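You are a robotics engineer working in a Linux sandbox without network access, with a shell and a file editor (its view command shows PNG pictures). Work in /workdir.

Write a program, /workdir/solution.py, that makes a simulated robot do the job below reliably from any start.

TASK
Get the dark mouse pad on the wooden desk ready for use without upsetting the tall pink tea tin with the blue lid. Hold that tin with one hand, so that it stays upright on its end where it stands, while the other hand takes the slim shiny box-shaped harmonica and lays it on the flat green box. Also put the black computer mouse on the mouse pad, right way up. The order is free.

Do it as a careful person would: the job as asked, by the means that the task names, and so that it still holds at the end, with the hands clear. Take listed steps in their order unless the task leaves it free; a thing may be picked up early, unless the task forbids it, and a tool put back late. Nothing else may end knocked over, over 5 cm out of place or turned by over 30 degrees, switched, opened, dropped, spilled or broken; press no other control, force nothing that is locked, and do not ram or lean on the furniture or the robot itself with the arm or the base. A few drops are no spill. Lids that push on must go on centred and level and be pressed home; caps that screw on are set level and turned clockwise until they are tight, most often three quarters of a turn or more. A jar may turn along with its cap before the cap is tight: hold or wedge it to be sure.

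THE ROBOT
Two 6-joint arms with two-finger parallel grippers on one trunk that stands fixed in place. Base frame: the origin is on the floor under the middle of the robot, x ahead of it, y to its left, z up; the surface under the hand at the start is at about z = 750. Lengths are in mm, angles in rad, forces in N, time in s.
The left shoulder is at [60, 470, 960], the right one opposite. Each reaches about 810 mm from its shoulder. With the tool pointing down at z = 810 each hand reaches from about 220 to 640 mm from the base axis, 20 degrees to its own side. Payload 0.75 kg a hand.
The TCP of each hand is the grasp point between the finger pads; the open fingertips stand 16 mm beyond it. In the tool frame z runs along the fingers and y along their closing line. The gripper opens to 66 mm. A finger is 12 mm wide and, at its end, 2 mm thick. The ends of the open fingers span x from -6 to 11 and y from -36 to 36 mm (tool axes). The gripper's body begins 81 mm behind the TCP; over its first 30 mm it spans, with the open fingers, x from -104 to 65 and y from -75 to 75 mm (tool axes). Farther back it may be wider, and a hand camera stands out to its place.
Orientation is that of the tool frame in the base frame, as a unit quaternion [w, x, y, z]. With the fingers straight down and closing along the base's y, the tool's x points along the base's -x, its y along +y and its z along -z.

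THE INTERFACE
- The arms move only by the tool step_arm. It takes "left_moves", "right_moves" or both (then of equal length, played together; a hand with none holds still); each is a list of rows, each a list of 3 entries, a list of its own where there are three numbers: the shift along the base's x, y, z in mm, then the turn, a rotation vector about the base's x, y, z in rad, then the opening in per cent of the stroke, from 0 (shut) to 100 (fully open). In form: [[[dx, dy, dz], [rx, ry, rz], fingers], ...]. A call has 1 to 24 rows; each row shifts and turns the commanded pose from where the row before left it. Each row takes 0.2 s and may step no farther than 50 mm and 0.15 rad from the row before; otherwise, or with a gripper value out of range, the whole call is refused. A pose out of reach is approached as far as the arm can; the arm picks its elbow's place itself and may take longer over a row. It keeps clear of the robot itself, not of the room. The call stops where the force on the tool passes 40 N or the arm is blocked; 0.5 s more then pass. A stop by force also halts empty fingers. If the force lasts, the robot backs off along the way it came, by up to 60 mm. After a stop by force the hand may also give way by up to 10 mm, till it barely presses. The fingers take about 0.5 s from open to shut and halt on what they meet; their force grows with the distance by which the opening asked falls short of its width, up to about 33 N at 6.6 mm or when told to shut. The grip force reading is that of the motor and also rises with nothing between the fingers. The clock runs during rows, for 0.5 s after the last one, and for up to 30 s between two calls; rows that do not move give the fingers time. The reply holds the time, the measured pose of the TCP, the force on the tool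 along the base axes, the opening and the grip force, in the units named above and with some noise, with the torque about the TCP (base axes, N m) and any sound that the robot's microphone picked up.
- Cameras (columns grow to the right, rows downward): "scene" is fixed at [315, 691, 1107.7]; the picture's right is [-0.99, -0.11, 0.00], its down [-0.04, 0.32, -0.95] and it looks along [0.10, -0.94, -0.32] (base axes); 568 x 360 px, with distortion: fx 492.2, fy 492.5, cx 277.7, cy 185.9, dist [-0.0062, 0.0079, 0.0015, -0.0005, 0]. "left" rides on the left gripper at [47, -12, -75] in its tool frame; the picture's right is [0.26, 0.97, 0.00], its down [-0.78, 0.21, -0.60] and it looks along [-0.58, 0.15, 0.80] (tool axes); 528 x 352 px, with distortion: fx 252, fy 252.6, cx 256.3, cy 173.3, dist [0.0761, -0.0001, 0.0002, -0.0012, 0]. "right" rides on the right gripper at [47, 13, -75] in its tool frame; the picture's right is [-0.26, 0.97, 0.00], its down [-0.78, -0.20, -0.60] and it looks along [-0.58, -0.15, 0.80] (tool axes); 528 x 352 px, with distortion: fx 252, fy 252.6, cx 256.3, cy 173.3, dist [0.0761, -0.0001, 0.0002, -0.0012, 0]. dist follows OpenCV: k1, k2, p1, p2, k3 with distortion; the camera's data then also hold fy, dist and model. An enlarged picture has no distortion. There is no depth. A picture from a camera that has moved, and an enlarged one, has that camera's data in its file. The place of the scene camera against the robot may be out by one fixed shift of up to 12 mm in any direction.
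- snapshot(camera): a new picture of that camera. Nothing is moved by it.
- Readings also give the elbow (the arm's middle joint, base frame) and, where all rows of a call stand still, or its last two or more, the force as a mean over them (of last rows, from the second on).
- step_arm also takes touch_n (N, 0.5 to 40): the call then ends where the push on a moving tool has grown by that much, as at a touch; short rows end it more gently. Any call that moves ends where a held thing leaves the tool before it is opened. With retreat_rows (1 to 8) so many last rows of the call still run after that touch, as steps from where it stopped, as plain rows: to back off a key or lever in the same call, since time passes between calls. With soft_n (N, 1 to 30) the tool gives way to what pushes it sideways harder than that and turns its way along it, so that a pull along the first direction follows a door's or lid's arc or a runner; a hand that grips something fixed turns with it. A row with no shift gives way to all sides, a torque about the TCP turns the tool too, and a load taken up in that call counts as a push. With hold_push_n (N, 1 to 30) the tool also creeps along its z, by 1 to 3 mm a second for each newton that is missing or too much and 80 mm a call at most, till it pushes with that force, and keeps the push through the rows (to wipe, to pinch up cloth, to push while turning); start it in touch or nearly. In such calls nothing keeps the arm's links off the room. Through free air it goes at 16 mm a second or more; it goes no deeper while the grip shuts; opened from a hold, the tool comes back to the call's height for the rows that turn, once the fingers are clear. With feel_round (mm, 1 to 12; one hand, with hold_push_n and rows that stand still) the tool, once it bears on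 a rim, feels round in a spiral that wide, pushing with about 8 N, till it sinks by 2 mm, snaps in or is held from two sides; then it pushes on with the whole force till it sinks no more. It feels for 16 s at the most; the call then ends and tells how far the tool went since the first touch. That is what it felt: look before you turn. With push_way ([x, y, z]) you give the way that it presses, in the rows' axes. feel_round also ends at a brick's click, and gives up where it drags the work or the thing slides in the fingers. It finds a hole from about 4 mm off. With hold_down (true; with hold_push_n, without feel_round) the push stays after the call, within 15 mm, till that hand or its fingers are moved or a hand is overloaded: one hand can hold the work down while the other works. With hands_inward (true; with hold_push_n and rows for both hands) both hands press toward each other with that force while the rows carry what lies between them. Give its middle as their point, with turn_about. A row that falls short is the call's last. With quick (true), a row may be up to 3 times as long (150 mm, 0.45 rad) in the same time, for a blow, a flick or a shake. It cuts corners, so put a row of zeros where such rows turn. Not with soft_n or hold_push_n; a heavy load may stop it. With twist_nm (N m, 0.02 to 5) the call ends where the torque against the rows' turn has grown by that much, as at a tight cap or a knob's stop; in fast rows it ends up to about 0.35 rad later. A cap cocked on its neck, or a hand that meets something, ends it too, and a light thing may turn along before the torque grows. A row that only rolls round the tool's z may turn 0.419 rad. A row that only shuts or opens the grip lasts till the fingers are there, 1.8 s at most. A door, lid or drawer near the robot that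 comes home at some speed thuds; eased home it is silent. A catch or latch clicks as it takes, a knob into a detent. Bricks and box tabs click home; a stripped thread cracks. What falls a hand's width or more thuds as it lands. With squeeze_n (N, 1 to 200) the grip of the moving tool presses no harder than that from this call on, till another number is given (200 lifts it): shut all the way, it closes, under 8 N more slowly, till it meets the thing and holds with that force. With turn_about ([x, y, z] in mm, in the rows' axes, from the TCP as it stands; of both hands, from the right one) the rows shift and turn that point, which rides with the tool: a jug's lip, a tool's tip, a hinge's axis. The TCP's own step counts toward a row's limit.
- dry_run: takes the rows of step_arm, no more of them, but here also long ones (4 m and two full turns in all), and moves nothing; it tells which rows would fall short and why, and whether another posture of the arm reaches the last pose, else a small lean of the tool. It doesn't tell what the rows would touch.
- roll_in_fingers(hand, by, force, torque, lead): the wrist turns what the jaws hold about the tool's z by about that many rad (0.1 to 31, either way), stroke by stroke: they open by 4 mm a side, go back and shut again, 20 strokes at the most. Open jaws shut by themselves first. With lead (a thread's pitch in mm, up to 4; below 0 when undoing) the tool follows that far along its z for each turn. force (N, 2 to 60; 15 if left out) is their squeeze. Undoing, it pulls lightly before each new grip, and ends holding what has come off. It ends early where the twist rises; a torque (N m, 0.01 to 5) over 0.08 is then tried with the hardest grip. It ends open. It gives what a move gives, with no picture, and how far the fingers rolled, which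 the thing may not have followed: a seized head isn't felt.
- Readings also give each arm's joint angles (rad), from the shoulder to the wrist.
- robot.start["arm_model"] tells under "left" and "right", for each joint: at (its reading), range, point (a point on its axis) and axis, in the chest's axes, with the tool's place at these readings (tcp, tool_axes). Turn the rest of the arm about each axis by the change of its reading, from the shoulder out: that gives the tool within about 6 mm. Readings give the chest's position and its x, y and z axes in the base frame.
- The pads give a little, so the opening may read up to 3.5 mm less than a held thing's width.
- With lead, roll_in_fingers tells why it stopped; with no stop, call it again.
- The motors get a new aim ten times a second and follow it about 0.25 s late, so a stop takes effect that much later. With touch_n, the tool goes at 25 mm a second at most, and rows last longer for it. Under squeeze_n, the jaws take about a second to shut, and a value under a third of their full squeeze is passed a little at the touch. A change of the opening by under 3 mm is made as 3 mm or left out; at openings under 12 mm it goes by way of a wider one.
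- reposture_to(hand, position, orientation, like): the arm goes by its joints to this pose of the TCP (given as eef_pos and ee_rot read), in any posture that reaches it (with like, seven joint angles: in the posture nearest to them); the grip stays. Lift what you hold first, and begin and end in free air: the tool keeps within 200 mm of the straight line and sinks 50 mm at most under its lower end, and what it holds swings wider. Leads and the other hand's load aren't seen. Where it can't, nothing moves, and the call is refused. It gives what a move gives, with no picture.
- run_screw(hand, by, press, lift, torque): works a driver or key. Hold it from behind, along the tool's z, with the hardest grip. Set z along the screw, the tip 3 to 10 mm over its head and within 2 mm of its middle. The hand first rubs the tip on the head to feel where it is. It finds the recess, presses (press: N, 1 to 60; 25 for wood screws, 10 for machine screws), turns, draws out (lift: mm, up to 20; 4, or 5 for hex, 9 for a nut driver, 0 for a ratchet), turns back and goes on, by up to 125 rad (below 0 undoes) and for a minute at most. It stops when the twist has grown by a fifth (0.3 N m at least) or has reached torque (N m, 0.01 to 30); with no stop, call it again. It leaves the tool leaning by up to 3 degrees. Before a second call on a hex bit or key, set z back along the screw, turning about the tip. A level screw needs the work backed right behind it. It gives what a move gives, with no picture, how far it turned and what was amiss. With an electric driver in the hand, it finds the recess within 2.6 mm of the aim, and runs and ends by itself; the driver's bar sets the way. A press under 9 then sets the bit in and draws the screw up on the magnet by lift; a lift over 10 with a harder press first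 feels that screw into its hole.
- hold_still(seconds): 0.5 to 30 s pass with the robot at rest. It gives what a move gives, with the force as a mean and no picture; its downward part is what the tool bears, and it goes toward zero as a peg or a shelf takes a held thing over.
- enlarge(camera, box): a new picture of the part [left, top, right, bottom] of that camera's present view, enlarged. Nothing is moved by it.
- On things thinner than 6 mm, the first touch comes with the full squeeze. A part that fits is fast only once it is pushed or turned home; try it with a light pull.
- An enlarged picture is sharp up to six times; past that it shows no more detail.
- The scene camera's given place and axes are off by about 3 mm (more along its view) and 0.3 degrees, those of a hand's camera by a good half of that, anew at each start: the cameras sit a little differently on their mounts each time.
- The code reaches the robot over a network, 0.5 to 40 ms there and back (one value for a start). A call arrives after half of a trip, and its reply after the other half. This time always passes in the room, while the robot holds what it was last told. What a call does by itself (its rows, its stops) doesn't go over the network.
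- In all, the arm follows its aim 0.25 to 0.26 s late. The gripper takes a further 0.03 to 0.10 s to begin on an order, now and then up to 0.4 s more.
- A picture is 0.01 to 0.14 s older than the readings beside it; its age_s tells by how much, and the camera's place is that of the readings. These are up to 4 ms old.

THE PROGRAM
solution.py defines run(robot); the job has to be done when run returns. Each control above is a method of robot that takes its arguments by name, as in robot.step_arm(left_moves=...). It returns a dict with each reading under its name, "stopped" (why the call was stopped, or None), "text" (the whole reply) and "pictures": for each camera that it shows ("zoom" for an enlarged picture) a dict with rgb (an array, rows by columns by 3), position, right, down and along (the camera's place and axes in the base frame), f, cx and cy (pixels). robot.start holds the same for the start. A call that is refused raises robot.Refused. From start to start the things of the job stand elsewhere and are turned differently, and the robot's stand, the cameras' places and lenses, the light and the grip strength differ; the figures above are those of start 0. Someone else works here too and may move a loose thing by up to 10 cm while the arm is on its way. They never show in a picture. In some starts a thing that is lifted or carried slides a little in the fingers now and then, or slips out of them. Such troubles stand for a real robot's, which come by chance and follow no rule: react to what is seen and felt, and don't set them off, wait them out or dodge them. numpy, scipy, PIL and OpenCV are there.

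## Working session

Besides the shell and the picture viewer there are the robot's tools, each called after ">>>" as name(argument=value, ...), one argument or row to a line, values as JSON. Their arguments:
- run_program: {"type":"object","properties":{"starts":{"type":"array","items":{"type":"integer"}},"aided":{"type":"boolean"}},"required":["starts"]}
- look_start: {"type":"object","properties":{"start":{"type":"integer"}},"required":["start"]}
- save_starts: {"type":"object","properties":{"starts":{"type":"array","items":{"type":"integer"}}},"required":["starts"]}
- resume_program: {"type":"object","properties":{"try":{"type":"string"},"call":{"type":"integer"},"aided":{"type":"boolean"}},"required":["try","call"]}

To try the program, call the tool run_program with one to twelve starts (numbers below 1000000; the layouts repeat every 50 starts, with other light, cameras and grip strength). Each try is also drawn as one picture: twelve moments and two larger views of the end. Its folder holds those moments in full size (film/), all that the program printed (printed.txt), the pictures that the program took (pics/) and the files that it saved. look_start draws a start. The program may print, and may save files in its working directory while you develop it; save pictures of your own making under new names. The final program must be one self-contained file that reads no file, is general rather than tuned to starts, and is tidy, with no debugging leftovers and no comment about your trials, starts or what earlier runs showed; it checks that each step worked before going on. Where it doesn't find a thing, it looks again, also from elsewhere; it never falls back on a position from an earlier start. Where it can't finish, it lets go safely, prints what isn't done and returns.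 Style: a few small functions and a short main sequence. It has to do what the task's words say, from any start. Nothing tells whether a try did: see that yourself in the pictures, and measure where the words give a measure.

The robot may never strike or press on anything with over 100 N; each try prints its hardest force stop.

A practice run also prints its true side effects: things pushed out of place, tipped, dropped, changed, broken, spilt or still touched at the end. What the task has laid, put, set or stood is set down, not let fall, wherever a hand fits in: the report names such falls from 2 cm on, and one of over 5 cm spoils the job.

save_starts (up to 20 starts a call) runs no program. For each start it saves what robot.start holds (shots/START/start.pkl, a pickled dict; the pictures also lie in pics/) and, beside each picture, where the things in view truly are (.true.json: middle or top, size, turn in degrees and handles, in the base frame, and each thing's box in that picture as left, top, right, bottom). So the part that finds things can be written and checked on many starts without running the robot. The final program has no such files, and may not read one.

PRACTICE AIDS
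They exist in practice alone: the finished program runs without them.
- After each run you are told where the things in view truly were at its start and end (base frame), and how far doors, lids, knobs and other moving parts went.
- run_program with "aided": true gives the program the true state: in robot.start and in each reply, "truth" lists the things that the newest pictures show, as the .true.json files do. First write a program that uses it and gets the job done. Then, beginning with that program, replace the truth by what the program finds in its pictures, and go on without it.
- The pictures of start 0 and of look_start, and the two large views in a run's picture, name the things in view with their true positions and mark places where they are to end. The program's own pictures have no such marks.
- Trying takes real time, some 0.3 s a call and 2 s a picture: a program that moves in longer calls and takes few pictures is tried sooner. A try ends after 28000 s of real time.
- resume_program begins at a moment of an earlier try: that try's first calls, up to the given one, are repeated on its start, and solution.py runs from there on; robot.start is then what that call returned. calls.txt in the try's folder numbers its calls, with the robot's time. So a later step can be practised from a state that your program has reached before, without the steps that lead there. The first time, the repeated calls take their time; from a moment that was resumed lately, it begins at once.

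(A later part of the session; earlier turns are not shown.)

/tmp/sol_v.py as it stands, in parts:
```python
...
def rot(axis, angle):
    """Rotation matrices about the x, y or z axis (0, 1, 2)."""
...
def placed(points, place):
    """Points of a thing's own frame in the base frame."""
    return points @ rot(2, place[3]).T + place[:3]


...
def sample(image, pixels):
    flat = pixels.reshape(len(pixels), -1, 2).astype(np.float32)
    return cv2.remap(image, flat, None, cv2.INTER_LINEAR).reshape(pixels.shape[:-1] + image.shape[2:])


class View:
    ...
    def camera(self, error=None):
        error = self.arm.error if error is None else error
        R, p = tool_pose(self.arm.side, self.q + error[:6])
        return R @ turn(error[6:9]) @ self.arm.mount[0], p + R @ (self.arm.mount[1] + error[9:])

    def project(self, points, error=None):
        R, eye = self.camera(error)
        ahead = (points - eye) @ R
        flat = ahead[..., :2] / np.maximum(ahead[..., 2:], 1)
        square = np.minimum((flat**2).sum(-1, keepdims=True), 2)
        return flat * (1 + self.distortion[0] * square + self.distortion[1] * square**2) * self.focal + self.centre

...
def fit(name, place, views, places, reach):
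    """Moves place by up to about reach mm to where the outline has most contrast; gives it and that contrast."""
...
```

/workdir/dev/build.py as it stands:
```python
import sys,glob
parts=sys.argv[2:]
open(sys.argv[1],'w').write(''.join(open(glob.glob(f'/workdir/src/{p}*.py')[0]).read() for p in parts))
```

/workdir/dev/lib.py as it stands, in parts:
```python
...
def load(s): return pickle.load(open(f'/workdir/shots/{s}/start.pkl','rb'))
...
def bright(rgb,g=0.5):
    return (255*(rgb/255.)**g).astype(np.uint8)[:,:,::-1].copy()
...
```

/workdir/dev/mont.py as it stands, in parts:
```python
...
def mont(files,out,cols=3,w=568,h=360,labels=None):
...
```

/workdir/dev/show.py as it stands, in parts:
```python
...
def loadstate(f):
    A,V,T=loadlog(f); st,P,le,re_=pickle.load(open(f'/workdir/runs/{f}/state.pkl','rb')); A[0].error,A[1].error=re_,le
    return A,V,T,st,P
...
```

```bash
cd /workdir; cat src/p5_skills.py src/x0_log.py
```

```text
# ---------------------------------------------------------------- holding the tin

def crowding(arm, q, places, wanted, **options):
    """The cost of postures (first axis: stages of a move) that are close to things or stretched out."""
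    return (np.maximum(wanted - arm.clearance(q, places, **options).min(0), 0)**2 / 8
            + 8 * np.maximum(.8 - q[..., 2].min(0), 0))


TIN_SPAN = 54.


def tin_grip(place, v, back=0, up=0):
    """The tin is wider than the gripper opens, so one fingertip goes on its lid and one against its wall.

    v holds the wall, the lean toward it, the lean along it and the side of the camera.
    """
    wall, lean, sideways, flip = v.T
    facing = rot(2, place[3] + np.pi / 2 * np.floor(wall))
    R = facing @ rot(1, -lean) @ rot(0, sideways) @ rot(2, np.sign(flip) * np.pi / 2) @ DOWN
    inward = (TIN_SPAN / 2 + 1) * np.cos(lean) - 6 * np.abs(np.sin(sideways)) * np.sin(lean) - 36 - back
    height = SIZE['tin'][2] - (TIN_SPAN / 2 + 1) * np.sin(lean) + 6 * np.abs(np.sin(sideways)) * np.cos(lean) + up
    return R, place[:3] + apply(facing, np.stack([inward, 0 * inward, height], -1)) - R @ FINGERTIP


def plan_tin_grip(desk):
    """Chooses a grip on the tin that leaves the right hand room at the harmonica."""
    room = {name: desk.places[name] for name in ('pad', 'harmonica')}
    desk.left.travel(REST['left'], desk.places) if desk.left.pose()[1][2] < 930 else None
    v, _ = plan_grasp(desk, 'harmonica', desk.places['harmonica'], REST['left'])
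    taking = joints_for('right', *grasp_pose('harmonica', desk.places['harmonica'], v, up=20))

    def cost(v):
        q = np.stack([joints_for('left', *tin_grip(desk.places['tin'], v, *away)) for away in ((0, 0), (45, 55))])
        return (crowding(desk.left, q, room, 25, other_q=REST['right'])
                + crowding(desk.left, q[:1], {'pad': room['pad']}, 50, other_q=taking) / 10
                + ((v[:, 1] - .62) / .15)**2 + (v[:, 2] / .4)**2)

    best, least = optimise(cost, [0, .5, -.8, -1], [3.99, .85, .8, 1], 2500)
    note('tin grip', best, least)
    return best


def hold_tin(desk):
    """Steadies the tin with the left hand and leaves that hand pressing on it."""
    arm = desk.left
    for _ in range(4):
        v = plan_tin_grip(desk)
        arm.opening = STROKE
        arm.travel(joints_for('left', *tin_grip(desk.places['tin'], v, 45, 55)), desk.places)
        if desk.still_there('tin', View(arm)):
            arm.opening = TIN_SPAN
            for away in ((10, 20), (5, 8), (0, 4)):
                arm.settle(*tin_grip(desk.places['tin'], v, *away))
            press = dict(hold_push_n=4, push_way=[0, 0, -1])
            arm.step([(0 * UP, 0 * UP)] * 8, **press)
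            note('pressed', arm.pose()[1] - tin_grip(desk.places['tin'], v)[1], arm.read('wrist_force'), arm.read('grip_width'))
            arm.grip(TIN_SPAN - 6, squeeze_n=7)
            arm.step([(0 * UP, 0 * UP)] * 5, hold_down=True, **press)
            off = arm.pose()[1] - tin_grip(desk.places['tin'], v)[1]
            note('held', off, arm.read('wrist_force'), arm.read('grip_width'), arm.read('finger_force'))
            if length(off) < 10 and arm.read('finger_force') > 2:
                return
            let_go_of_tin(desk)
        desk.find_again('tin', arm)
    raise Trouble('the tin could not be held')


def let_go_of_tin(desk):
    arm = desk.left
    arm.grip(STROKE)
    R, p = arm.pose()
    arm.settle(R, p + 25 * UP - 12 * R[:, 2], 6)
    arm.settle(R, p + 50 * UP - 30 * R[:, 2], 8)


# ---------------------------------------------------------------- picking and placing

# Where along a thing the fingers may take it (the mouse: behind its buttons), and how far askew.
GRIP_RANGE = {'harmonica': (-32, 32), 'mouse': (-28, -24)}
GRIP_SKEW = {'harmonica': .4, 'mouse': .02}
GRIP_ROLL = {'harmonica': .4, 'mouse': .45}


def grasp_opening(name):
    return min(SIZE[name][1] + 20, STROKE)


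def grasp_pose(name, place, v, up=0, back=0):
    """The tool's pose across a thing; v holds the camera's side, pitch, roll, skew and the place along the thing."""
    flip, pitch, roll, skew, along = v.T
    across = rot(2, place[..., 3] + skew)
    R = across @ rot(0, roll) @ rot(1, pitch) @ rot(2, np.pi * (flip > 0)) @ DOWN
    half = grasp_opening(name) / 2 + 1
    tips = np.stack([-8 * np.sin(pitch), -np.sign(roll) * half * (1 - np.cos(roll)),
                     2.5 + (half + 2) * np.abs(np.sin(roll)) + 6 * np.abs(np.sin(pitch)) + up], -1)
    middle = place[..., :3] + along[..., None] * rot(2, place[..., 3])[..., 0]
    return R, middle + apply(across, tips) - R @ FINGERTIP - back * R[..., 2]


def plan_grasp(desk, name, place, other_q=None):
    """The best grasp of a thing at place, and its cost."""
    rest, span = desk.without(name), GRIP_RANGE[name]

    def cost(v):
        q = np.stack([joints_for('right', *grasp_pose(name, place, v, *away)) for away in ((0, 0), (40, 0), (25, 50))])
        return (crowding(desk.right, q, rest, 14, opening=grasp_opening(name), other_q=other_q)
                + (v[:, 1] / .7)**2 + (v[:, 2] / .2)**2 + (v[:, 3] / .25)**2 + ((v[:, 4] - np.mean(span)) / 25)**2)

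    limits = np.array([1, 1.1, GRIP_ROLL[name], GRIP_SKEW[name]])
    return optimise(cost, [*-limits, span[0]], [*limits, span[1]], 3000)


def holds(arm, name):
    return .72 * SIZE[name][1] < arm.read('grip_width') < min(1.25 * SIZE[name][1], STROKE - 1)


def back_off(arm, opening):
    """Opens the fingers and lifts them clear."""
    arm.grip(opening)
    R, p = arm.pose()
    arm.settle(R, p + 45 * UP, 8)


def pick(desk, name):
    """Takes a thing with the right hand; tells whether it is held."""
    arm = desk.right
    v, cost = plan_grasp(desk, name, desk.places[name])
    note('grasp', name, v, cost)
    if cost > 12:
        raise Trouble(f'the {name} lies where the hand cannot take it')
    arm.opening = STROKE
    arm.travel(joints_for('right', *grasp_pose(name, desk.places[name], v, 25, 50)), desk.places)
    arm.settle(*grasp_pose(name, desk.places[name], v, 25, 50), 6)
    if not desk.still_there(name, View(arm)):
        return False
    arm.opening = grasp_opening(name)
    for up, within in ((SIZE[name][2] + 4, 2.5), (SIZE[name][2] / 2, 1.5)):
        arm.settle(*grasp_pose(name, desk.places[name], v, up), within)
    arm.follow([joints_for('right', *grasp_pose(name, desk.places[name], v))], 5, touch_n=14)
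    note('down', arm.pose()[1] - grasp_pose(name, desk.places[name], v)[1], arm.read('wrist_force'))
    if length(arm.pose()[1] - grasp_pose(name, desk.places[name], v)[1]) < 5:
        arm.grip(0, squeeze_n=25)
        note('closed', arm.read('grip_width'), arm.read('finger_force'))
        if holds(arm, name):
            desk.places[name][3] += v[3]
            return True
    back_off(arm, grasp_opening(name))
    return False


class Load:
    """A thing in the right hand; it is carried level."""

    def __init__(self, desk, name):
        self.desk, self.name, self.arm = desk, name, desk.right
        self.note_place(desk.places[name])

    def note_place(self, place):
        R, p = self.arm.pose()
        self.R, self.p = rot(2, -place[3]) @ R, rot(2, -place[3]) @ (p - place[:3])

    def place(self):
        R, p = self.arm.pose()
        M = R @ self.R.T
        return np.r_[p - M @ self.p, np.arctan2(M[1, 0], M[0, 0])]

    def tool(self, place):
        turned = rot(2, place[..., 3])
        return turned @ self.R, place[..., :3] + turned @ self.p

    def plan(self, support):
        """A way over the desk that ends above the support, as a row of places."""
        start, under, rest = self.place(), self.desk.places[support], self.desk.without(self.name, support)
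        free = (np.array(SIZE[support][:2]) - 140).clip(0) / 2
        top, corners = under[2] + SIZE[support][2], slab(self.name, 1, [0])[::3]
        body = np.vstack([corners, corners * (0, 1, 1), corners * (.5, 1, 1)])

        def ways(v):
            end = np.c_[placed(np.c_[v[:, :2], 0 * v[:, 0]], under)[:, :2], 0 * v[:, 0] + top + 16, start[3] + v[:, 2]]
            via = (start + end) / 2 + v[:, 3:]
            return np.concatenate([np.linspace(start + 0 * end, via, 6), np.linspace(via, end, 6)[1:], [end - (0, 0, 16, 0)]])

        def cost(v):
            way = ways(v)
            q = joints_for('right', *self.tool(way))
            gap = room_distance(way[..., None, :3] + body @ np.swapaxes(rot(2, way[..., 3]), -1, -2), rest).min(-1)
            return (crowding(self.arm, q[1:], rest, 18, opening=SIZE[self.name][1]) + np.maximum(14 - gap[1:].min(0), 0)**2 / 8
                    + np.maximum(35 - gap[-1], 0) / 5 + (np.diff(q, axis=0)**2).sum((0, 2))
                    + length(v[:, :2]) / 60 + length(v[:, 3:5]) / 100 + v[:, 5] / 12)

        best, least = optimise(cost, [*-free, -3.3, -150, -150, 0, -1], [*free, 3.3, 150, 150, 40, 1], 600, 6)
        note('carry', best, least)
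        if least > 40:
            raise Trouble(f'there is no way for the {self.name} to the {support}')
        return ways(best[None])[:-1, 0]

    def carry(self, way):
        self.arm.follow(joints_for('right', *self.tool(densely(way, 4))), 20)
        return holds(self.arm, self.name)


def put_on(desk, name, support):
    """Carries the held thing to the support and sets it down; tells whether it stayed in the hand till then."""
    arm, load = desk.right, Load(desk, name)
    arm.settle(*load.tool(load.place() + (0, 0, 20, 0)), 5)
    for _ in range(3):
        if not holds(arm, name):
            break
        way = load.plan(support)
        if not load.carry(way):
            break
        arm.settle(*load.tool(way[-1]), 5)
        desk.places[name] = load.place()
        view = View(arm)
        note('in hand', fit(name, desk.places[name], [view], desk.without(support), 12), desk.places[name], arm.read('grip_width'))
        if support == 'pad' or desk.still_there(support, view):
            arm.settle(*load.tool(way[-1] - (0, 0, 9, 0)), 2.5)
            arm.follow([joints_for('right', *load.tool(way[-1] - (0, 0, 17, 0)))], 4)
            desk.places[name] = np.r_[load.place()[:2], way[-1][2] - 16, load.place()[3]]
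            note('set', load.place() - desk.places[name], arm.read('wrist_force'), arm.read('grip_width'))
            kept = holds(arm, name)
            back_off(arm, grasp_opening(name))
            return kept
    back_off(arm, grasp_opening(name))
    return False


def lies_on(desk, name, support):
    """Whether the thing, as last seen, lies well within its support."""
    own = (desk.places[name][:3] - desk.places[support][:3]) @ rot(2, desk.places[support][3])
    return (np.abs(own[:2]) < np.array(SIZE[support][:2]) / 2 - {'box': 28, 'pad': 50}[support]).all()


def bring(desk, name, support):
    """Brings a thing onto its support, looking again and starting over after a miss or a slip."""
    for _ in range(6):
        laid = pick(desk, name) and put_on(desk, name, support)
        desk.sightings[name] = []
        if not (laid and desk.still_there(name, desk.look_at(desk.right, desk.places[name][:3], 240, desk.right.joints()[5]))):
            desk.find_again(name, desk.right)
        if lies_on(desk, name, support):
            return
    raise Trouble(f'the {name} could not be brought onto the {support}')


def run(robot):
    desk = Desk(robot)
    desk.survey()
    hold_tin(desk)
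    bring(desk, 'harmonica', 'box')
    desk.left.reading = desk.right.reading
    note('tin after', desk.left.pose()[1], desk.left.read('wrist_force'), desk.left.read('grip_width'), desk.left.read('finger_force'))
    let_go_of_tin(desk)
    desk.left.travel(REST['left'], desk.places)
    bring(desk, 'mouse', 'pad')
    desk.right.travel(REST['right'], desk.places)


# ---- development log
import pickle, time
np.set_printoptions(precision=2, suppress=True, linewidth=200)
LOG = {'views': [], 'notes': []}
def note(*a):
    LOG['notes'].append((len(LOG['views']), a)); open('notes.txt', 'a').write(' '.join(['[%d]' % len(LOG['views'])] + [('%.2f' % x if isinstance(x, (float, np.floating)) else str(x)) for x in a]) + '\n')
_init = View.__init__
def _logged(self, arm):
    robot = arm.robot; got = {}
    class Tap:
        def snapshot(s, camera):
            got['r'] = robot.snapshot(camera=camera); return got['r']
    arm.robot = Tap(); _init(self, arm); arm.robot = robot
    LOG['views'].append((arm.side, arm.read_joints(), arm.other.read_joints(), float(arm.read('grip_width')), got['r']['pictures'][arm.side]))
    LOG.setdefault('state', []).append(({k: v.copy() for k, v in LOG['desk'].places.items()}, arm.error.copy(), got['r'].get('truth'), arm.reading['t']))
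View.__init__ = _logged
_step = Arm.step
def _logstep(self, rows, **o):
    before = tool_pose(self.side, self.read_joints()); ok = _step(self, rows, **o); r = self.reading
    T = {t['name']: (t.get('centre', t.get('top')), t.get('yaw')) for t in r.get('truth') or [] if t['name'] in ('tea tin', 'harmonica', 'wireless mouse', 'green string box', 'mouse pad')}
    LOG.setdefault('steps', []).append(dict(side=self.side, t=r['t'], n=len(rows), shift=np.sum([a for a, b in rows], 0), spin=np.sum([b for a, b in rows], 0), before=before, after=tool_pose(self.side, self.read_joints()), pose=self.pose(), opening=self.opening, o=o, truth=T, views=len(LOG['views']),
        r={k: v for k, v in r.items() if k not in ('text', 'truth', 'pictures')}))
    if not ok: note('STOP', self.side, self.reading['t'], self.reading['stopped'][:100], self.read('wrist_force'), self.joints())
    return ok
Arm.step = _logstep
_dinit = Desk.__init__
def _d(self, robot):
    _dinit(self, robot); LOG['desk'] = self
Desk.__init__ = _d
_run = run
def run(robot):
    try: _run(robot)
    except Trouble as e: print('TROUBLE', e); LOG['trouble'] = e
    finally:
        d = LOG['desk']
        pickle.dump((robot.start, None, None, LOG['views']), open('log.pkl', 'wb'))
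        pickle.dump(LOG.get('steps'), open('steps.pkl', 'wb'))
        pickle.dump((LOG.get('state'), d.places, d.left.error, d.right.error), open('state.pkl', 'wb'))
```

View /workdir/start0/pics/000_scene.png

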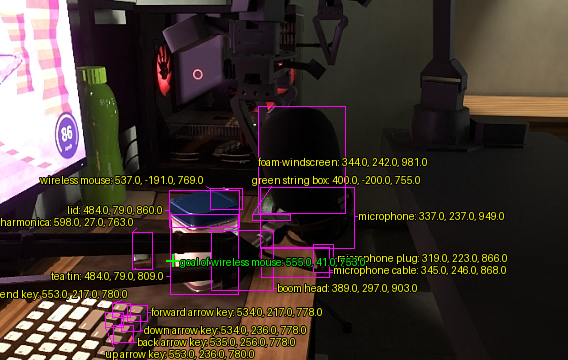

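```bash
cd /workdir; ls runs/012_start5 runs/012_start5/film; cat runs/012_start5/notes.txt | cut -c1-200; cat dev/show.py dev/steps.py; nproc
```

```text
runs/012_start5:
calls.txt
film
film.png
log.pkl
notes.txt
pics
printed.txt
solution.py
state.pkl
steps.pkl

runs/012_start5/film:
00_0s.png
01_23s.png
02_48s.png
03_71s.png
04_96s.png
05_120s.png
06_152s.png
07_183s.png
08_231s.png
09_272s.png
10_342s.png
11_392s.png
[1] search tin [492.81 159.94 753.     0.16] 0.76 [0.76, 0.74, 0.09, 0.27]
[6] search tin [507.2  162.31 753.     0.1 ] 0.73 [0.73, 0.73, 0.41, 0.31]
[9] search tin [492.75 173.37 753.     0.11] 0.70 [0.7, 0.51, 0.26, 0.32]
[9] search box [ 331.82 -184.22  750.     -0.05] 0.83 [0.83, 0.76, 0.33, 0.38]
[9] search mouse [ 483.03 -144.03  750.      3.98] 0.77 [0.77, 0.36, 0.32, 0.22]
[9] search harmonica [436.26  13.72 753.     1.77] 0.66 [0.66, 0.48, 0.0, 0.12]
[9] tin grip [ 3.99  0.62 -0.    0.62] 0.00
[10] close tin [ 2.48 -2.53  0.    0.01] 0.75
[10] pressed [1.38 0.08 3.98] [-9.3  5.6  8.5] 55.1
[10] held [ 1.88 -1.3   4.28] [-6.6  5.1  9.1] 52.5 4.6
[10] grasp harmonica [ 0.95 -0.22 -0.02 -0.   -2.64] 0.12
[11] close harmonica [ 1.14  2.76  0.   -0.02] 0.61
[11] down [-0.17 -0.55  4.77] [5.9 7.7 3.2]
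[11] closed 27.3 22.3
[11] carry [ 0.    0.    2.05 -4.15 -0.09  0.    0.12] 0.60
[12] in hand (array([ 323.63, -185.83,  781.16,   -2.43]), np.float32(0.42100653)) [ 331.82 -182.88  781.16   -2.41] 27.3
[12] close box [-2.82 -0.02  0.   -0.02] 0.80
[12] set [0.   0.   1.16 0.  ] [1.8 2.3 8.6] 27.3
[13] close harmonica [-7.3  -0.68  0.    0.02] 0.39
[13] tin after [499.93 191.15 869.56] [ 0.6 -0.3  9.4] 51.9 4.3
[13] grasp mouse [  0.6    0.09   0.27   0.01 -26.18] 1.79
[14] close mouse [-4.63  1.79  0.   -0.12] 0.67
[14] down [ 0.76 -0.99 -0.96] [2.7 1.6 4.6]
[14] closed 57.1 22.7
[14] STOP right 194.20 stopped in row 6 (right hand): the held thing left the tool; the commanded pose is now the measured  [-0.4 -1.3  4. ] [ 0.77  0.88  1.11 -0.31  1.11  0.17]
[16] search mouse [ 459.16 -161.75  750.      3.53] 0.72 [0.72, 0.0, 0.54, 0.39]
[16] grasp mouse [ -0.2    0.5    0.14  -0.02 -24.65] 1.05
[17] close mouse [-1.2   0.92  0.    0.  ] 0.65
[17] down [-0.65  0.31  1.01] [1.5 1.4 5.5]
[17] closed 58.0 22.1
[17] STOP right 242.90 stopped in row 8 (right hand): the held thing left the tool; the commanded pose is now the measured  [-1.  -0.6  0.2] [ 0.77  0.61  1.72 -0.71  0.49 -2.21]
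[19] search mouse [ 442.61 -171.23  750.      3.13] 0.71 [0.71, 0.5, 0.4, 0.38]
[19] grasp mouse [ -0.22   0.33   0.12  -0.02 -24.36] 0.60
[20] close mouse [-1.15  0.52  0.    0.01] 0.55
[20] down [-0.62 -0.09  0.17] [0.8 1.  5.3]
[20] closed 59.7 21.9
[20] carry [-58.91 -81.52   0.82  54.26   4.27  12.92   0.22] 3.52
[20] STOP right 296.80 stopped in row 6 (right hand): the held thing left the tool; the commanded pose is now the measured  [-3.2 -2.4  0.1] [ 0.78  0.66  1.46 -0.4   0.81 -2.26]
[22] search mouse [ 468.9  -140.52  750.      3.11] 0.75 [0.75, 0.66, 0.57, 0.31]
[22] grasp mouse [ -0.57   0.39   0.04  -0.01 -25.92] 0.36
[23] close mouse [-1.33  0.74  0.    0.  ] 0.63
[23] down [-1.98  1.48 -0.1 ] [-0.1  1.1  5.4]
[23] closed 59.7 22.6
[23] carry [-62.58 -66.8    0.58 -10.63  12.23   0.     0.2 ] 1.82
[24] in hand (array([452.2 ,  16.2 , 766.48,  -2.59]), np.float32(0.066167526)) [445.61  25.58 766.48  -2.6 ] 56.5
[24] set [0.   0.   4.36 0.  ] [ 6.9 11.8 14. ] 57.4
[25] close mouse [-3.47 -5.67  0.   -0.  ] 0.29
[27] search mouse [443.44  21.57 753.     3.7 ] 0.32 [0.32, 0.3, 0.0, 0.23]
from vis import *
def loadstate(f):
    A,V,T=loadlog(f); st,P,le,re_=pickle.load(open(f'/workdir/runs/{f}/state.pkl','rb')); A[0].error,A[1].error=re_,le
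    return A,V,T,st,P
if __name__=='__main__':
    f=sys.argv[1]; A,V,T,st,P=loadstate(f); idx=[int(x) for x in sys.argv[2:]] or range(9,len(V))
    ims=[draw(V[i],st[i+1][0] if i+1<len(st) else P) for i in idx]
    c=3 if len(ims)<=9 else 4
    mont(ims,'m1.png',cols=min(c,len(ims)),w=528 if c==3 else 420,h=352 if c==3 else 280,labels=['%d t%.0f'%(i,st[i][3]) for i in idx])
import pickle,sys,numpy as np
np.set_printoptions(precision=1,suppress=True,linewidth=200)
S=pickle.load(open(f'../runs/{sys.argv[1]}/steps.pkl','rb')); a,b=float(sys.argv[2]),float(sys.argv[3]); name=sys.argv[4] if len(sys.argv)>4 else 'tea tin'
for s in S:
    if a<=s['t']<=b:
        h=s['side']; r=s['r']
        print('%.0f'%s['t'],h[0],s['n'],'cmd',s['shift'],'got',s['after'][1]-s['before'][1],'F',r[h+'_wrist_force'],'w',r[h+'_grip_width'],r[h+'_finger_force'],s['truth'].get(name),'L',r['left_eef_pos'] if name=='tea tin' else '',*s['o'])
2
```

```bash
cd /workdir/dev; export OMP_NUM_THREADS=1 OPENBLAS_NUM_THREADS=1; python show.py 012_start5 13 14 15 16 17 19 20 22 23; python steps.py 012_start5 170 200 'wireless mouse' | cut -c1-220; cat vis.py | head -60
```

```text
171 l 7 cmd [-2.9 11.3 40. ] got [-0.8 10.2 42.8] F [-0.4, -0.8, -8.4] w 65.8 0.0 ([477.0, -148.0, 769.0], 136.0) L 
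178 l 33 cmd [-266.5  287.3  130.1] got [-261.7  287.6  153. ] F [10.2, 0.2, 5.7] w 65.8 0.0 ([477.0, -148.0, 769.0], 136.0) L 
183 r 13 cmd [137.5  48.  -63.8] got [135.3  49.5 -48.1] F [-13.8, -13.6, 1.6] w 66.1 0.1 ([477.0, -148.0, 769.0], 136.0) L 
184 r 5 cmd [  2.2  -1.6 -15.8] got [  3.9   1.6 -12.9] F [0.4, 1.3, 5.9] w 66.1 0.0 ([477.0, -148.0, 769.0], 136.0) L 
187 r 9 cmd [  9.4  -8.6 -33.6] got [  9.8  -9.6 -31.7] F [2.3, 2.7, 6.1] w 66.1 0.0 ([477.0, -148.0, 769.0], 136.0) L 
188 r 4 cmd [ -0.2   1.2 -25. ] got [  0.8   0.8 -25.6] F [2.3, 2.5, 4.7] w 66.1 0.1 ([477.0, -148.0, 769.0], 136.0) L 
190 r 7 cmd [ -0.9   0.5 -18.3] got [ -0.2  -0.5 -19.3] F [2.7, 1.6, 4.6] w 66.1 0.1 ([477.0, -148.0, 769.0], 136.0) L  touch_n
191 r 3 cmd [0. 0. 0.] got [ 0.3 -1.3 -0.7] F [-2.1, -2.1, 6.5] w 57.1 22.7 ([471.0, -149.0, 769.0], 126.0) L  squeeze_n
192 r 3 cmd [-0.1 -0.1 20. ] got [-4.6 -4.   1.4] F [0.3, -0.9, -3.4] w 56.3 20.0 ([465.0, -154.0, 770.0], 127.0) L 
194 r 6 cmd [ 4.5  3.9 18.6] got [ 2.7  2.5 12.1] F [-0.4, -1.3, 4.0] w 13.9 0.0 ([455.0, -164.0, 769.0], 112.0) L 
197 r 3 cmd [0. 0. 0.] got [ 0.1  0.7 -0.1] F [4.2, 4.3, 0.5] w 66.1 0.0 ([453.0, -165.0, 769.0], 111.0) L 
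198 r 6 cmd [-0.3 -0.2 45. ] got [-4.2 -5.1 25.9] F [-0.7, -0.3, -8.7] w 66.1 0.0 ([453.0, -165.0, 769.0], 111.0) L 
import sys,time,pickle,types,importlib,subprocess,glob
subprocess.run('python /workdir/dev/build.py /tmp/sol_v.py p1 p2 p3',shell=True); sys.path.insert(0,'/tmp')
from sol_v import *
import sol_v as S
from lib import truth,padxy,bright
from mont import mont
from feas2 import places_of
np.set_printoptions(precision=2,suppress=True,linewidth=200)
def loadlog(f):
    start,pad,m,L=pickle.load(open(f'/workdir/runs/{f}/log.pkl','rb'))
    rb=types.SimpleNamespace(start=start); A={h:Arm(rb,h) for h in ('right','left')}; V=[]
    for h,q,oq,w,pic in L:
        rb.snapshot=lambda camera:{'pictures':{h:pic}}; A[h].reading={h+'_joint angles':np.insert(q*JOINT_SIGNS[h],2,0),h+'_grip_width':w}
        v=View(A[h]); v.rgb=pic['rgb']; V.append(v)
    n=int(f.split('start')[1])%50
    return list(A.values()),V,places_of(truth(n),padxy(n))
def draw(v,places,k=1):
    im=bright(v.rgb,.7); im[v.open<.5]//=2; im=cv2.resize(im,None,fx=k,fy=k,interpolation=cv2.INTER_CUBIC)
    for n,at in places.items():
        for u in Outline(v,n,at,places).pixels: cv2.circle(im,tuple(np.rint((u+.5)*k-.5).astype(int)),1,(0,255,255),-1)
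    return im
def rel(at,pad): return np.r_[((at[:3]-pad[:3])@rot(2,pad[3]))[:2],np.degrees(at[3]-pad[3])]
PER={'box':90,'tin':90,'harmonica':180,'mouse':360}
def err(n,P,T):
    e=rel(P[n],P['pad'])-rel(T[n],T['pad']); e[2]=(e[2]+PER[n]/2)%PER[n]-PER[n]/2; return e
if __name__=='__main__':
  ims=[]
  for f in sys.argv[1:]:
    A,V,T=loadlog(f); t=time.time()
    c=[fit('pad',at,V[:1],{},25) for at in candidates('pad',DESK,V[:1],{},(520,80),(170,260))]; print(c)
    P={'pad':max(c,key=lambda a:a[1])[0]}
    for i in range(len(V)):
        calibrate(A,V[:i+1],P); print(i,P['pad']-T['pad'],np.degrees(V[i].arm.error[:9]),V[i].arm.error[9:],'%.1f'%(time.time()-t))
    for n in ('tin','box','harmonica','mouse'):
        c=[fit(n,at,V,P,10) for at in candidates(n,T[n][2],V,P,P['pad'][:2]+(-45,-85),(190,250))]
        P[n]=max(c,key=lambda a:a[1])[0]; print(n,err(n,P,T),np.array([a[1] for a in c]),'%.1f'%(time.time()-t))
    calibrate(A,V,P); print(P['pad']-T['pad'],[(np.degrees(a.error[:9]),a.error[9:]) for a in A])
    ims+=[draw(v,P) for v in V]
  mont(ims[:9],'m1.png',cols=3,w=528,h=352)
```

View /workdir/dev/m1.png

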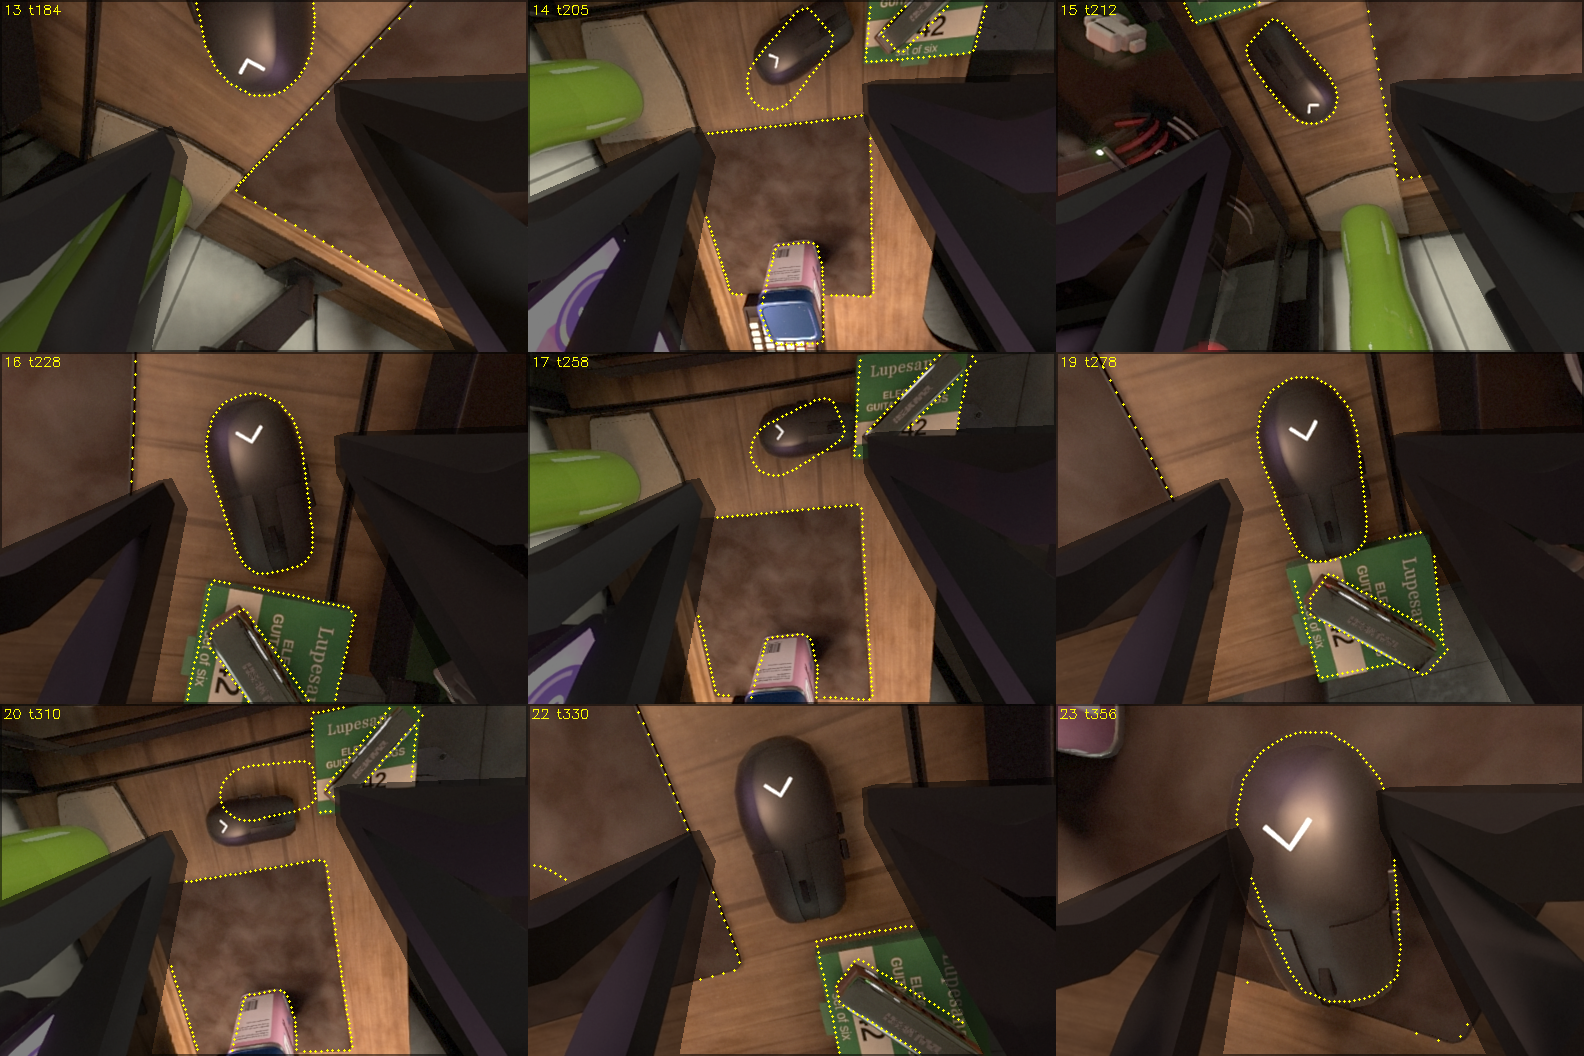

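```bash
cd /workdir/dev; export OMP_NUM_THREADS=1 OPENBLAS_NUM_THREADS=1; python - <<'E'
import pickle
st,P,le,re_=pickle.load(open('/workdir/runs/012_start5/state.pkl','rb'))
for i in (19,23):
  for t in st[i][2]:
    if 'mouse' in t['name'] or 'button' in t['name'] or 'wheel' in t['name'] or 'string' in t['name'] or 'flap' in t['name']: print(i,t)
E
python steps.py 012_start5 275 365 'wireless mouse' | cut -c1-200; cat ../runs/012_start5/printed.txt | cut -c1-300 | head; head -c 600 ../runs/012_start5/calls.txt
```

```text
19 {'name': 'green string box', 'centre': [324.0, -186.0, 755.0], 'size': [105.0, 105.0, 11.0], 'yaw': 178.0, 'tilt': 0, 'foot_top_z': [750.0, 761.0]}
19 {'name': 'wireless mouse', 'centre': [436.0, -175.0, 769.0], 'size': [63.0, 117.0, 38.0], 'yaw': 88.0, 'tilt': 0, 'foot_top_z': [750.0, 788.0]}
19 {'name': 'mouse pad', 'top': [506.0, 89.0, 753.0], 'size': [288.0, 230.0], 'yaw': -90.0}
19 {'name': 'second mouse button', 'centre': [406.0, -158.0, 773.0], 'handles': [[396.0, -155.0, 774.0]], 'moves': 'slides', 'axis': [0.0, 0.0, -1.0], 'now': -0.0, 'shut_open': [0.0, 1.0]}
19 {'name': 'scroll wheel', 'centre': [403.0, -174.0, 772.0], 'moves': 'turns', 'axis': [0.03, 1.0, 0.0], 'pivot': [403.0, -174.0, 772.0], 'now': 0.0, 'shut_open': [0.0, 360.0]}
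19 {'name': 'main mouse button', 'centre': [405.0, -189.0, 774.0], 'handles': [[395.0, -192.0, 774.0]], 'moves': 'slides', 'axis': [0.0, 0.0, -1.0], 'now': -0.0, 'shut_open': [0.0, 1.0]}
19 {'name': 'mouse back button', 'centre': [436.0, -204.0, 769.0], 'handles': [[436.0, -206.0, 769.0]], 'moves': 'slides', 'axis': [0.03, 1.0, 0.0], 'now': -0.0, 'shut_open': [0.0, 1.0]}
19 {'name': 'mouse forward button', 'centre': [420.0, -203.0, 769.0], 'handles': [[420.0, -206.0, 769.0]], 'moves': 'slides', 'axis': [0.03, 1.0, 0.0], 'now': -0.0, 'shut_open': [0.0, 1.0]}
19 {'name': 'green string box flap', 'centre': [324.0, -185.0, 761.0], 'handles': [[326.0, -130.0, 761.0]], 'moves': 'turns', 'axis': [1.0, -0.04, 0.0], 'pivot': [322.0, -238.0, 761.0], 'now': -0.0, 'shut_open': [0.0, 150.0]}
19 {'name': 'mouse pad', 'centre': [506.0, 89.0, 751.0], 'size': [328.0, 270.0, 3.0], 'yaw': -89.0, 'tilt': 0, 'foot_top_z': [750.0, 753.0]}
23 {'name': 'green string box', 'centre': [320.0, -186.0, 755.0], 'size': [105.0, 105.0, 11.0], 'yaw': 177.0, 'tilt': 0, 'foot_top_z': [750.0, 761.0]}
23 {'name': 'wireless mouse', 'centre': [439.0, 25.0, 778.0], 'size': [63.0, 117.0, 38.0], 'yaw': 118.0, 'tilt': 8, 'foot_top_z': [751.0, 804.0]}
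23 {'name': 'mouse pad', 'top': [506.0, 89.0, 753.0], 'size': [288.0, 230.0], 'yaw': -90.0}
23 {'name': 'mouse back button', 'centre': [453.0, 0.0, 782.0], 'handles': [[454.0, -2.0, 782.0]], 'moves': 'slides', 'axis': [-0.47, 0.88, -0.12], 'now': -0.0, 'shut_open': [0.0, 1.0]}
23 {'name': 'mouse forward button', 'centre': [439.0, -8.0, 781.0], 'handles': [[440.0, -10.0, 781.0]], 'moves': 'slides', 'axis': [-0.47, 0.88, -0.12], 'now': -0.0, 'shut_open': [0.0, 1.0]}
23 {'name': 'main mouse button', 'centre': [419.0, -3.0, 782.0], 'handles': [[411.0, -10.0, 782.0]], 'moves': 'slides', 'axis': [0.12, -0.08, -0.99], 'now': -0.0, 'shut_open': [0.0, 1.0]}
23 {'name': 'scroll wheel', 'centre': [410.0, 10.0, 779.0], 'moves': 'turns', 'axis': [-0.47, 0.88, -0.12], 'pivot': [410.0, 10.0, 779.0], 'now': 0.0, 'shut_open': [0.0, 360.0]}
23 {'name': 'second mouse button', 'centre': [404.0, 25.0, 778.0], 'handles': [[394.0, 23.0, 777.0]], 'moves': 'slides', 'axis': [0.12, -0.08, -0.99], 'now': -0.0, 'shut_open': [0.0, 1.0]}
23 {'name': 'mouse pad', 'centre': [506.0, 89.0, 751.0], 'size': [328.0, 270.0, 3.0], 'yaw': -89.0, 'tilt': 0, 'foot_top_z': [750.0, 753.0]}
276 r 43 cmd [  31.1  -27.1 -132.9] got [  30.9  -27.  -112.2] F [1.6, 2.3, 5.9] w 66.1 0.0 ([436.0, -175.0, 769.0], 88.0) L 
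278 r 7 cmd [  0.2  -0.  -20.6] got [ -0.2  -0.7 -19.9] F [1.7, 2.0, 5.9] w 66.1 0.1 ([436.0, -175.0, 769.0], 88.0) L 
280 r 5 cmd [ 15.6  -4.9 -30.9] got [ 11.5  -6.3 -34.2] F [-11.6, -8.8, 4.7] w 66.1 0.0 ([436.0, -175.0, 769.0], 88.0) L 
281 r 3 cmd [4.1 1.4 3.3] got [4.6 0.2 0.6] F [-11.5, -9.5, 1.5] w 66.1 0.0 ([436.0, -175.0, 769.0], 88.0) L 
282 r 2 cmd [-0.5  1.2  2.7] got [ 1.3 -0.1  3.2] F [-11.4, -11.4, 2.5] w 66.1 0.0 ([436.0, -175.0, 769.0], 88.0) L 
283 r 4 cmd [ -1.6   1.5 -23.5] got [  1.3   4.1 -18. ] F [1.9, 2.8, 5.7] w 66.1 0.0 ([436.0, -175.0, 769.0], 88.0) L 
284 r 3 cmd [-2.9 -2.6 -5.6] got [-2.5 -3.2 -6.5] F [1.9, 1.7, 5.1] w 66.1 0.1 ([436.0, -175.0, 769.0], 88.0) L 
286 r 8 cmd [ -0.2   0.7 -18. ] got [ -0.8   0.6 -17.9] F [0.8, 1.0, 5.3] w 66.1 0.1 ([436.0, -175.0, 769.0], 88.0) L  touch_n
288 r 3 cmd [0. 0. 0.] got [ 0.9  0.6 -0.1] F [-0.5, -2.1, 6.2] w 59.7 21.9 ([437.0, -174.0, 769.0], 88.0) L  squeeze_n
290 r 4 cmd [-0.2 -0.1 20. ] got [-5.8 -4.2  4.7] F [11.9, 11.2, -4.2] w 57.7 24.1 ([432.0, -176.0, 771.0], 85.0) L 
291 r 6 cmd [ 5.6  4.1 15.3] got [1.8 0.2 4.6] F [-0.6, -0.5, -9.9] w 56.8 20.9 ([434.0, -175.0, 774.0], 85.0) L 
292 r 4 cmd [ 3.9  3.8 10.7] got [ 4.   5.9 10. ] F [-0.2, 1.4, -9.2] w 56.3 19.3 ([438.0, -169.0, 780.0], 84.0) L 
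297 r 34 cmd [  0.9 191.6  -2.7] got [21.  30.2 25.3] F [-3.2, -2.4, 0.1] w 5.8 0.1 ([463.0, -144.0, 769.0], 88.0) L 
299 r 3 cmd [0. 0. 0.] got [ 0.8 -0.   0.3] F [6.7, 6.0, 0.9] w 66.1 0.1 ([463.0, -144.0, 769.0], 88.0) L 
301 r 7 cmd [-0.4 -0.3 45. ] got [-2.7 -3.2 27.3] F [1.5, -0.1, -9.3] w 66.1 0.1 ([463.0, -144.0, 769.0], 88.0) L 
302 r 6 cmd [ 2.3  2.9 17.7] got [ 2.   4.4 17.4] F [1.2, 0.3, -8.9] w 66.1 0.1 ([463.0, -144.0, 769.0], 88.0) L 
310 r 29 cmd [-57.5 -13.6 123.4] got [-53.8  -9.4 147.5] F [-18.0, -20.3, -7.5] w 66.1 0.0 ([463.0, -144.0, 769.0], 88.0) L 
316 r 26 cmd [-22.    0.8 -13.6] got [-20.6   2.7 -29.9] F [18.1, 18.6, 4.5] w 66.1 0.1 ([463.0, -144.0, 769.0], 88.0) L 
328 r 43 cmd [  62.1    3.8 -139.8] got [  58.1    2.3 -125. ] F [1.8, 2.2, 2.0] w 66.1 0.0 ([463.0, -144.0, 769.0], 88.0) L 
330 r 7 cmd [  4.    1.4 -14.7] got [  4.4   1.8 -14.7] F [1.4, 2.3, 4.1] w 66.1 0.1 ([463.0, -144.0, 769.0], 88.0) L 
331 r 5 cmd [ 17.5  -2.6 -29.3] got [ 15.   -4.1 -27.1] F [-11.5, -11.5, 3.3] w 66.1 0.1 ([463.0, -144.0, 769.0], 88.0) L 
332 r 2 cmd [ 2.5  1.6 -2.2] got [ 3.3  1.9 -3.2] F [-12.3, -10.8, 2.9] w 66.1 0.0 ([463.0, -144.0, 769.0], 88.0) L 
333 r 4 cmd [ -0.6  -0.2 -22. ] got [  1.7   0.5 -18.5] F [-0.2, 1.7, 5.3] w 66.1 0.1 ([463.0, -144.0, 769.0], 88.0) L 
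334 r 2 cmd [-2.3 -0.7 -3.4] got [ 0.1 -1.7 -2.1] F [3.5, 1.7, 5.9] w 66.1 0.1 ([463.0, -144.0, 769.0], 88.0) L 
335 r 2 cmd [-2.4  1.  -1.3] got [-2.2  0.7 -1.9] F [0.6, -0.3, 4.6] w 66.1 0.0 ([463.0, -144.0, 769.0], 88.0) L 
337 r 7 cmd [ -0.    0.4 -18.5] got [ -2.1   1.9 -18.7] F [-0.1, 1.1, 5.4] w 66.1 0.1 ([463.0, -144.0, 769.0], 88.0) L  touch_n
339 r 3 cmd [0. 0. 0.] got [ 0.7 -0.  -0.1] F [1.5, 3.5, 7.3] w 59.7 22.6 ([463.0, -143.0, 769.0], 88.0) L  squeeze_n
340 r 4 cmd [-0.2 -0.1 20. ] got [-4.8 -3.8  0.3] F [9.6, 10.2, -8.9] w 59.7 22.8 ([458.0, -147.0, 769.0], 88.0) L 
342 r 6 cmd [ 4.6  3.7 19.7] got [ 0.2 -0.  10. ] F [0.1, 0.3, -10.5] w 59.7 21.6 ([457.0, -147.0, 776.0], 89.0) L 
343 r 5 cmd [4.4 3.7 9.7] got [ 5.2  4.9 10.3] F [-0.8, -1.2, -9.5] w 59.4 21.5 ([461.0, -143.0, 783.0], 89.0) L 
352 r 29 cmd [-25.8 173.5  -3.3] got [-18.5 174.7  16.3] F [-15.2, -23.3, 3.4] w 59.4 21.0 ([446.0, 22.0, 796.0], 122.0) L 
354 r 7 cmd [ -7.3  -1.2 -19.6] got [ -5.3   1.4 -13.8] F [4.0, 4.3, 4.3] w 59.2 20.4 ([441.0, 24.0, 786.0], 122.0) L 
356 r 4 cmd [-2.  -2.6 -5.8] got [-3.2 -2.8 -8.4] F [-4.1, -6.9, 4.3] w 56.5 21.5 ([439.0, 25.0, 778.0], 118.0) L 
357 r 3 cmd [ 1.2  0.3 -6.4] got [ 0.4 -0.3 -3.5] F [-9.4, -12.2, 7.4] w 56.5 21.7 ([439.0, 25.0, 775.0], 118.0) L 
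358 r 2 cmd [ 0.8  0.7 -2.9] got [ 2.   2.3 -1. ] F [0.7, -0.8, 7.9] w 56.5 22.7 ([441.0, 27.0, 775.0], 119.0) L 
359 r 4 cmd [-1.2 -1.6 -1.9] got [-0.2  0.2 -0.4] F [-0.4, 0.2, 7.7] w 56.5 22.3 ([441.0, 27.0, 775.0], 119.0) L 
361 r 3 cmd [-1.  -1.8 -1.4] got [ 0.1 -0.3  1.1] F [-4.4, -7.4, 7.1] w 56.5 22.2 ([441.0, 26.0, 775.0], 118.0) L 
362 r 3 cmd [-1.1 -1.5 -2.5] got [-0.3 -0.8 -0.6] F [9.5, 14.1, 7.7] w 56.5 22.3 ([440.0, 26.0, 775.0], 118.0) L 
363 r 4 cmd [-0.7 -0.6 -9.9] got [-0.3 -0.4 -4.5] F [6.9, 11.8, 14.0] w 57.4 24.9 ([441.0, 25.0, 773.0], 118.0) L 
364 r 3 cmd [0. 0. 0.] got [-3.1 -2.6 -9.1] F [3.1, 4.5, 7.3] w 65.8 0.0 ([442.0, 24.0, 772.0], 118.0) L 
1 3.3 s step_arm
2 3.3 s snapshot
3 8.8 s step_arm
4 11.8 s step_arm
5 17.3 s step_arm
6 18.6 s step_arm
7 18.6 s snapshot
8 22.5 s step_arm
9 22.5 s snapshot
10 28.5 s step_arm
11 29.2 s step_arm
12 29.2 s snapshot
13 32.9 s step_arm
14 32.9 s snapshot
15 36.9 s step_arm
16 37.0 s snapshot
17 43.0 s step_arm
18 48.4 s step_arm
19 49.7 s step_arm
20 55.2 s step_arm
21 57.7 s step_arm
22 57.7 s snapshot
23 63.7 s step_arm
24 65.0 s step_arm
25 65.0 s snapshot
26 71.0 s step_arm
27 76.1 s step_arm
28 76.1 s snapshot
29 85.0 s step_arm
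30 88.1 s step_arm
31 88.1 s snapshot
32 90.7 s step_arm
33 9
```

```bash
cd /workdir/dev; export OMP_NUM_THREADS=1 OPENBLAS_NUM_THREADS=1; cat > ortho.py <<'E'
from show import *
f=sys.argv[1]; name=sys.argv[2]; z=float(sys.argv[3]); A,V,T,st,P=loadstate(f); ims=[]
for i in map(int,sys.argv[4:]):
    at=st[i+1][0][name] if name in st[i+1][0] else P[name]
    at,q=fit(name,at,[V[i]],{},6); print(i,at,q, (V[i].camera()[1]-at[:3])@rot(2,at[3]))
    k=5; xs=np.arange(-70,70,1/k); ys=np.arange(45,-45,-1/k)
    G=np.stack(np.meshgrid(xs,ys,[z]),-1)[:,:,0]
    im=sample(bright(V[i].rgb,.55),V[i].project(placed(G,at)))
    for x in range(-60,61,10):
        cv2.line(im,(int((x+70)*k),0),(int((x+70)*k),12),(255,255,0),1); cv2.putText(im,str(x),(int((x+70)*k)-10,25),0,.4,(255,255,0))
        for y in (-30,-20,0,20,30): cv2.circle(im,(int((x+70)*k),int((45-y)*k)),1,(0,255,255),-1)
    ims.append(im)
mont(ims,'m1.png',cols=2,w=700,h=450)
E
python ortho.py 012_start5 mouse 12 16 19 22 15
```

```text
16 [ 457.94 -160.84  750.      3.54] 0.64934844 [  4.23  -6.12 184.06]
19 [ 441.46 -170.72  750.      3.14] 0.5533177 [-19.98  -3.83 181.67]
22 [445.61  25.58 766.48  -2.6 ] 0 [ 59.   166.45 161.18]
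15 [ 458.55 -160.99  750.      3.54] 0.76266044 [ 50.03 -80.83 305.08]
```

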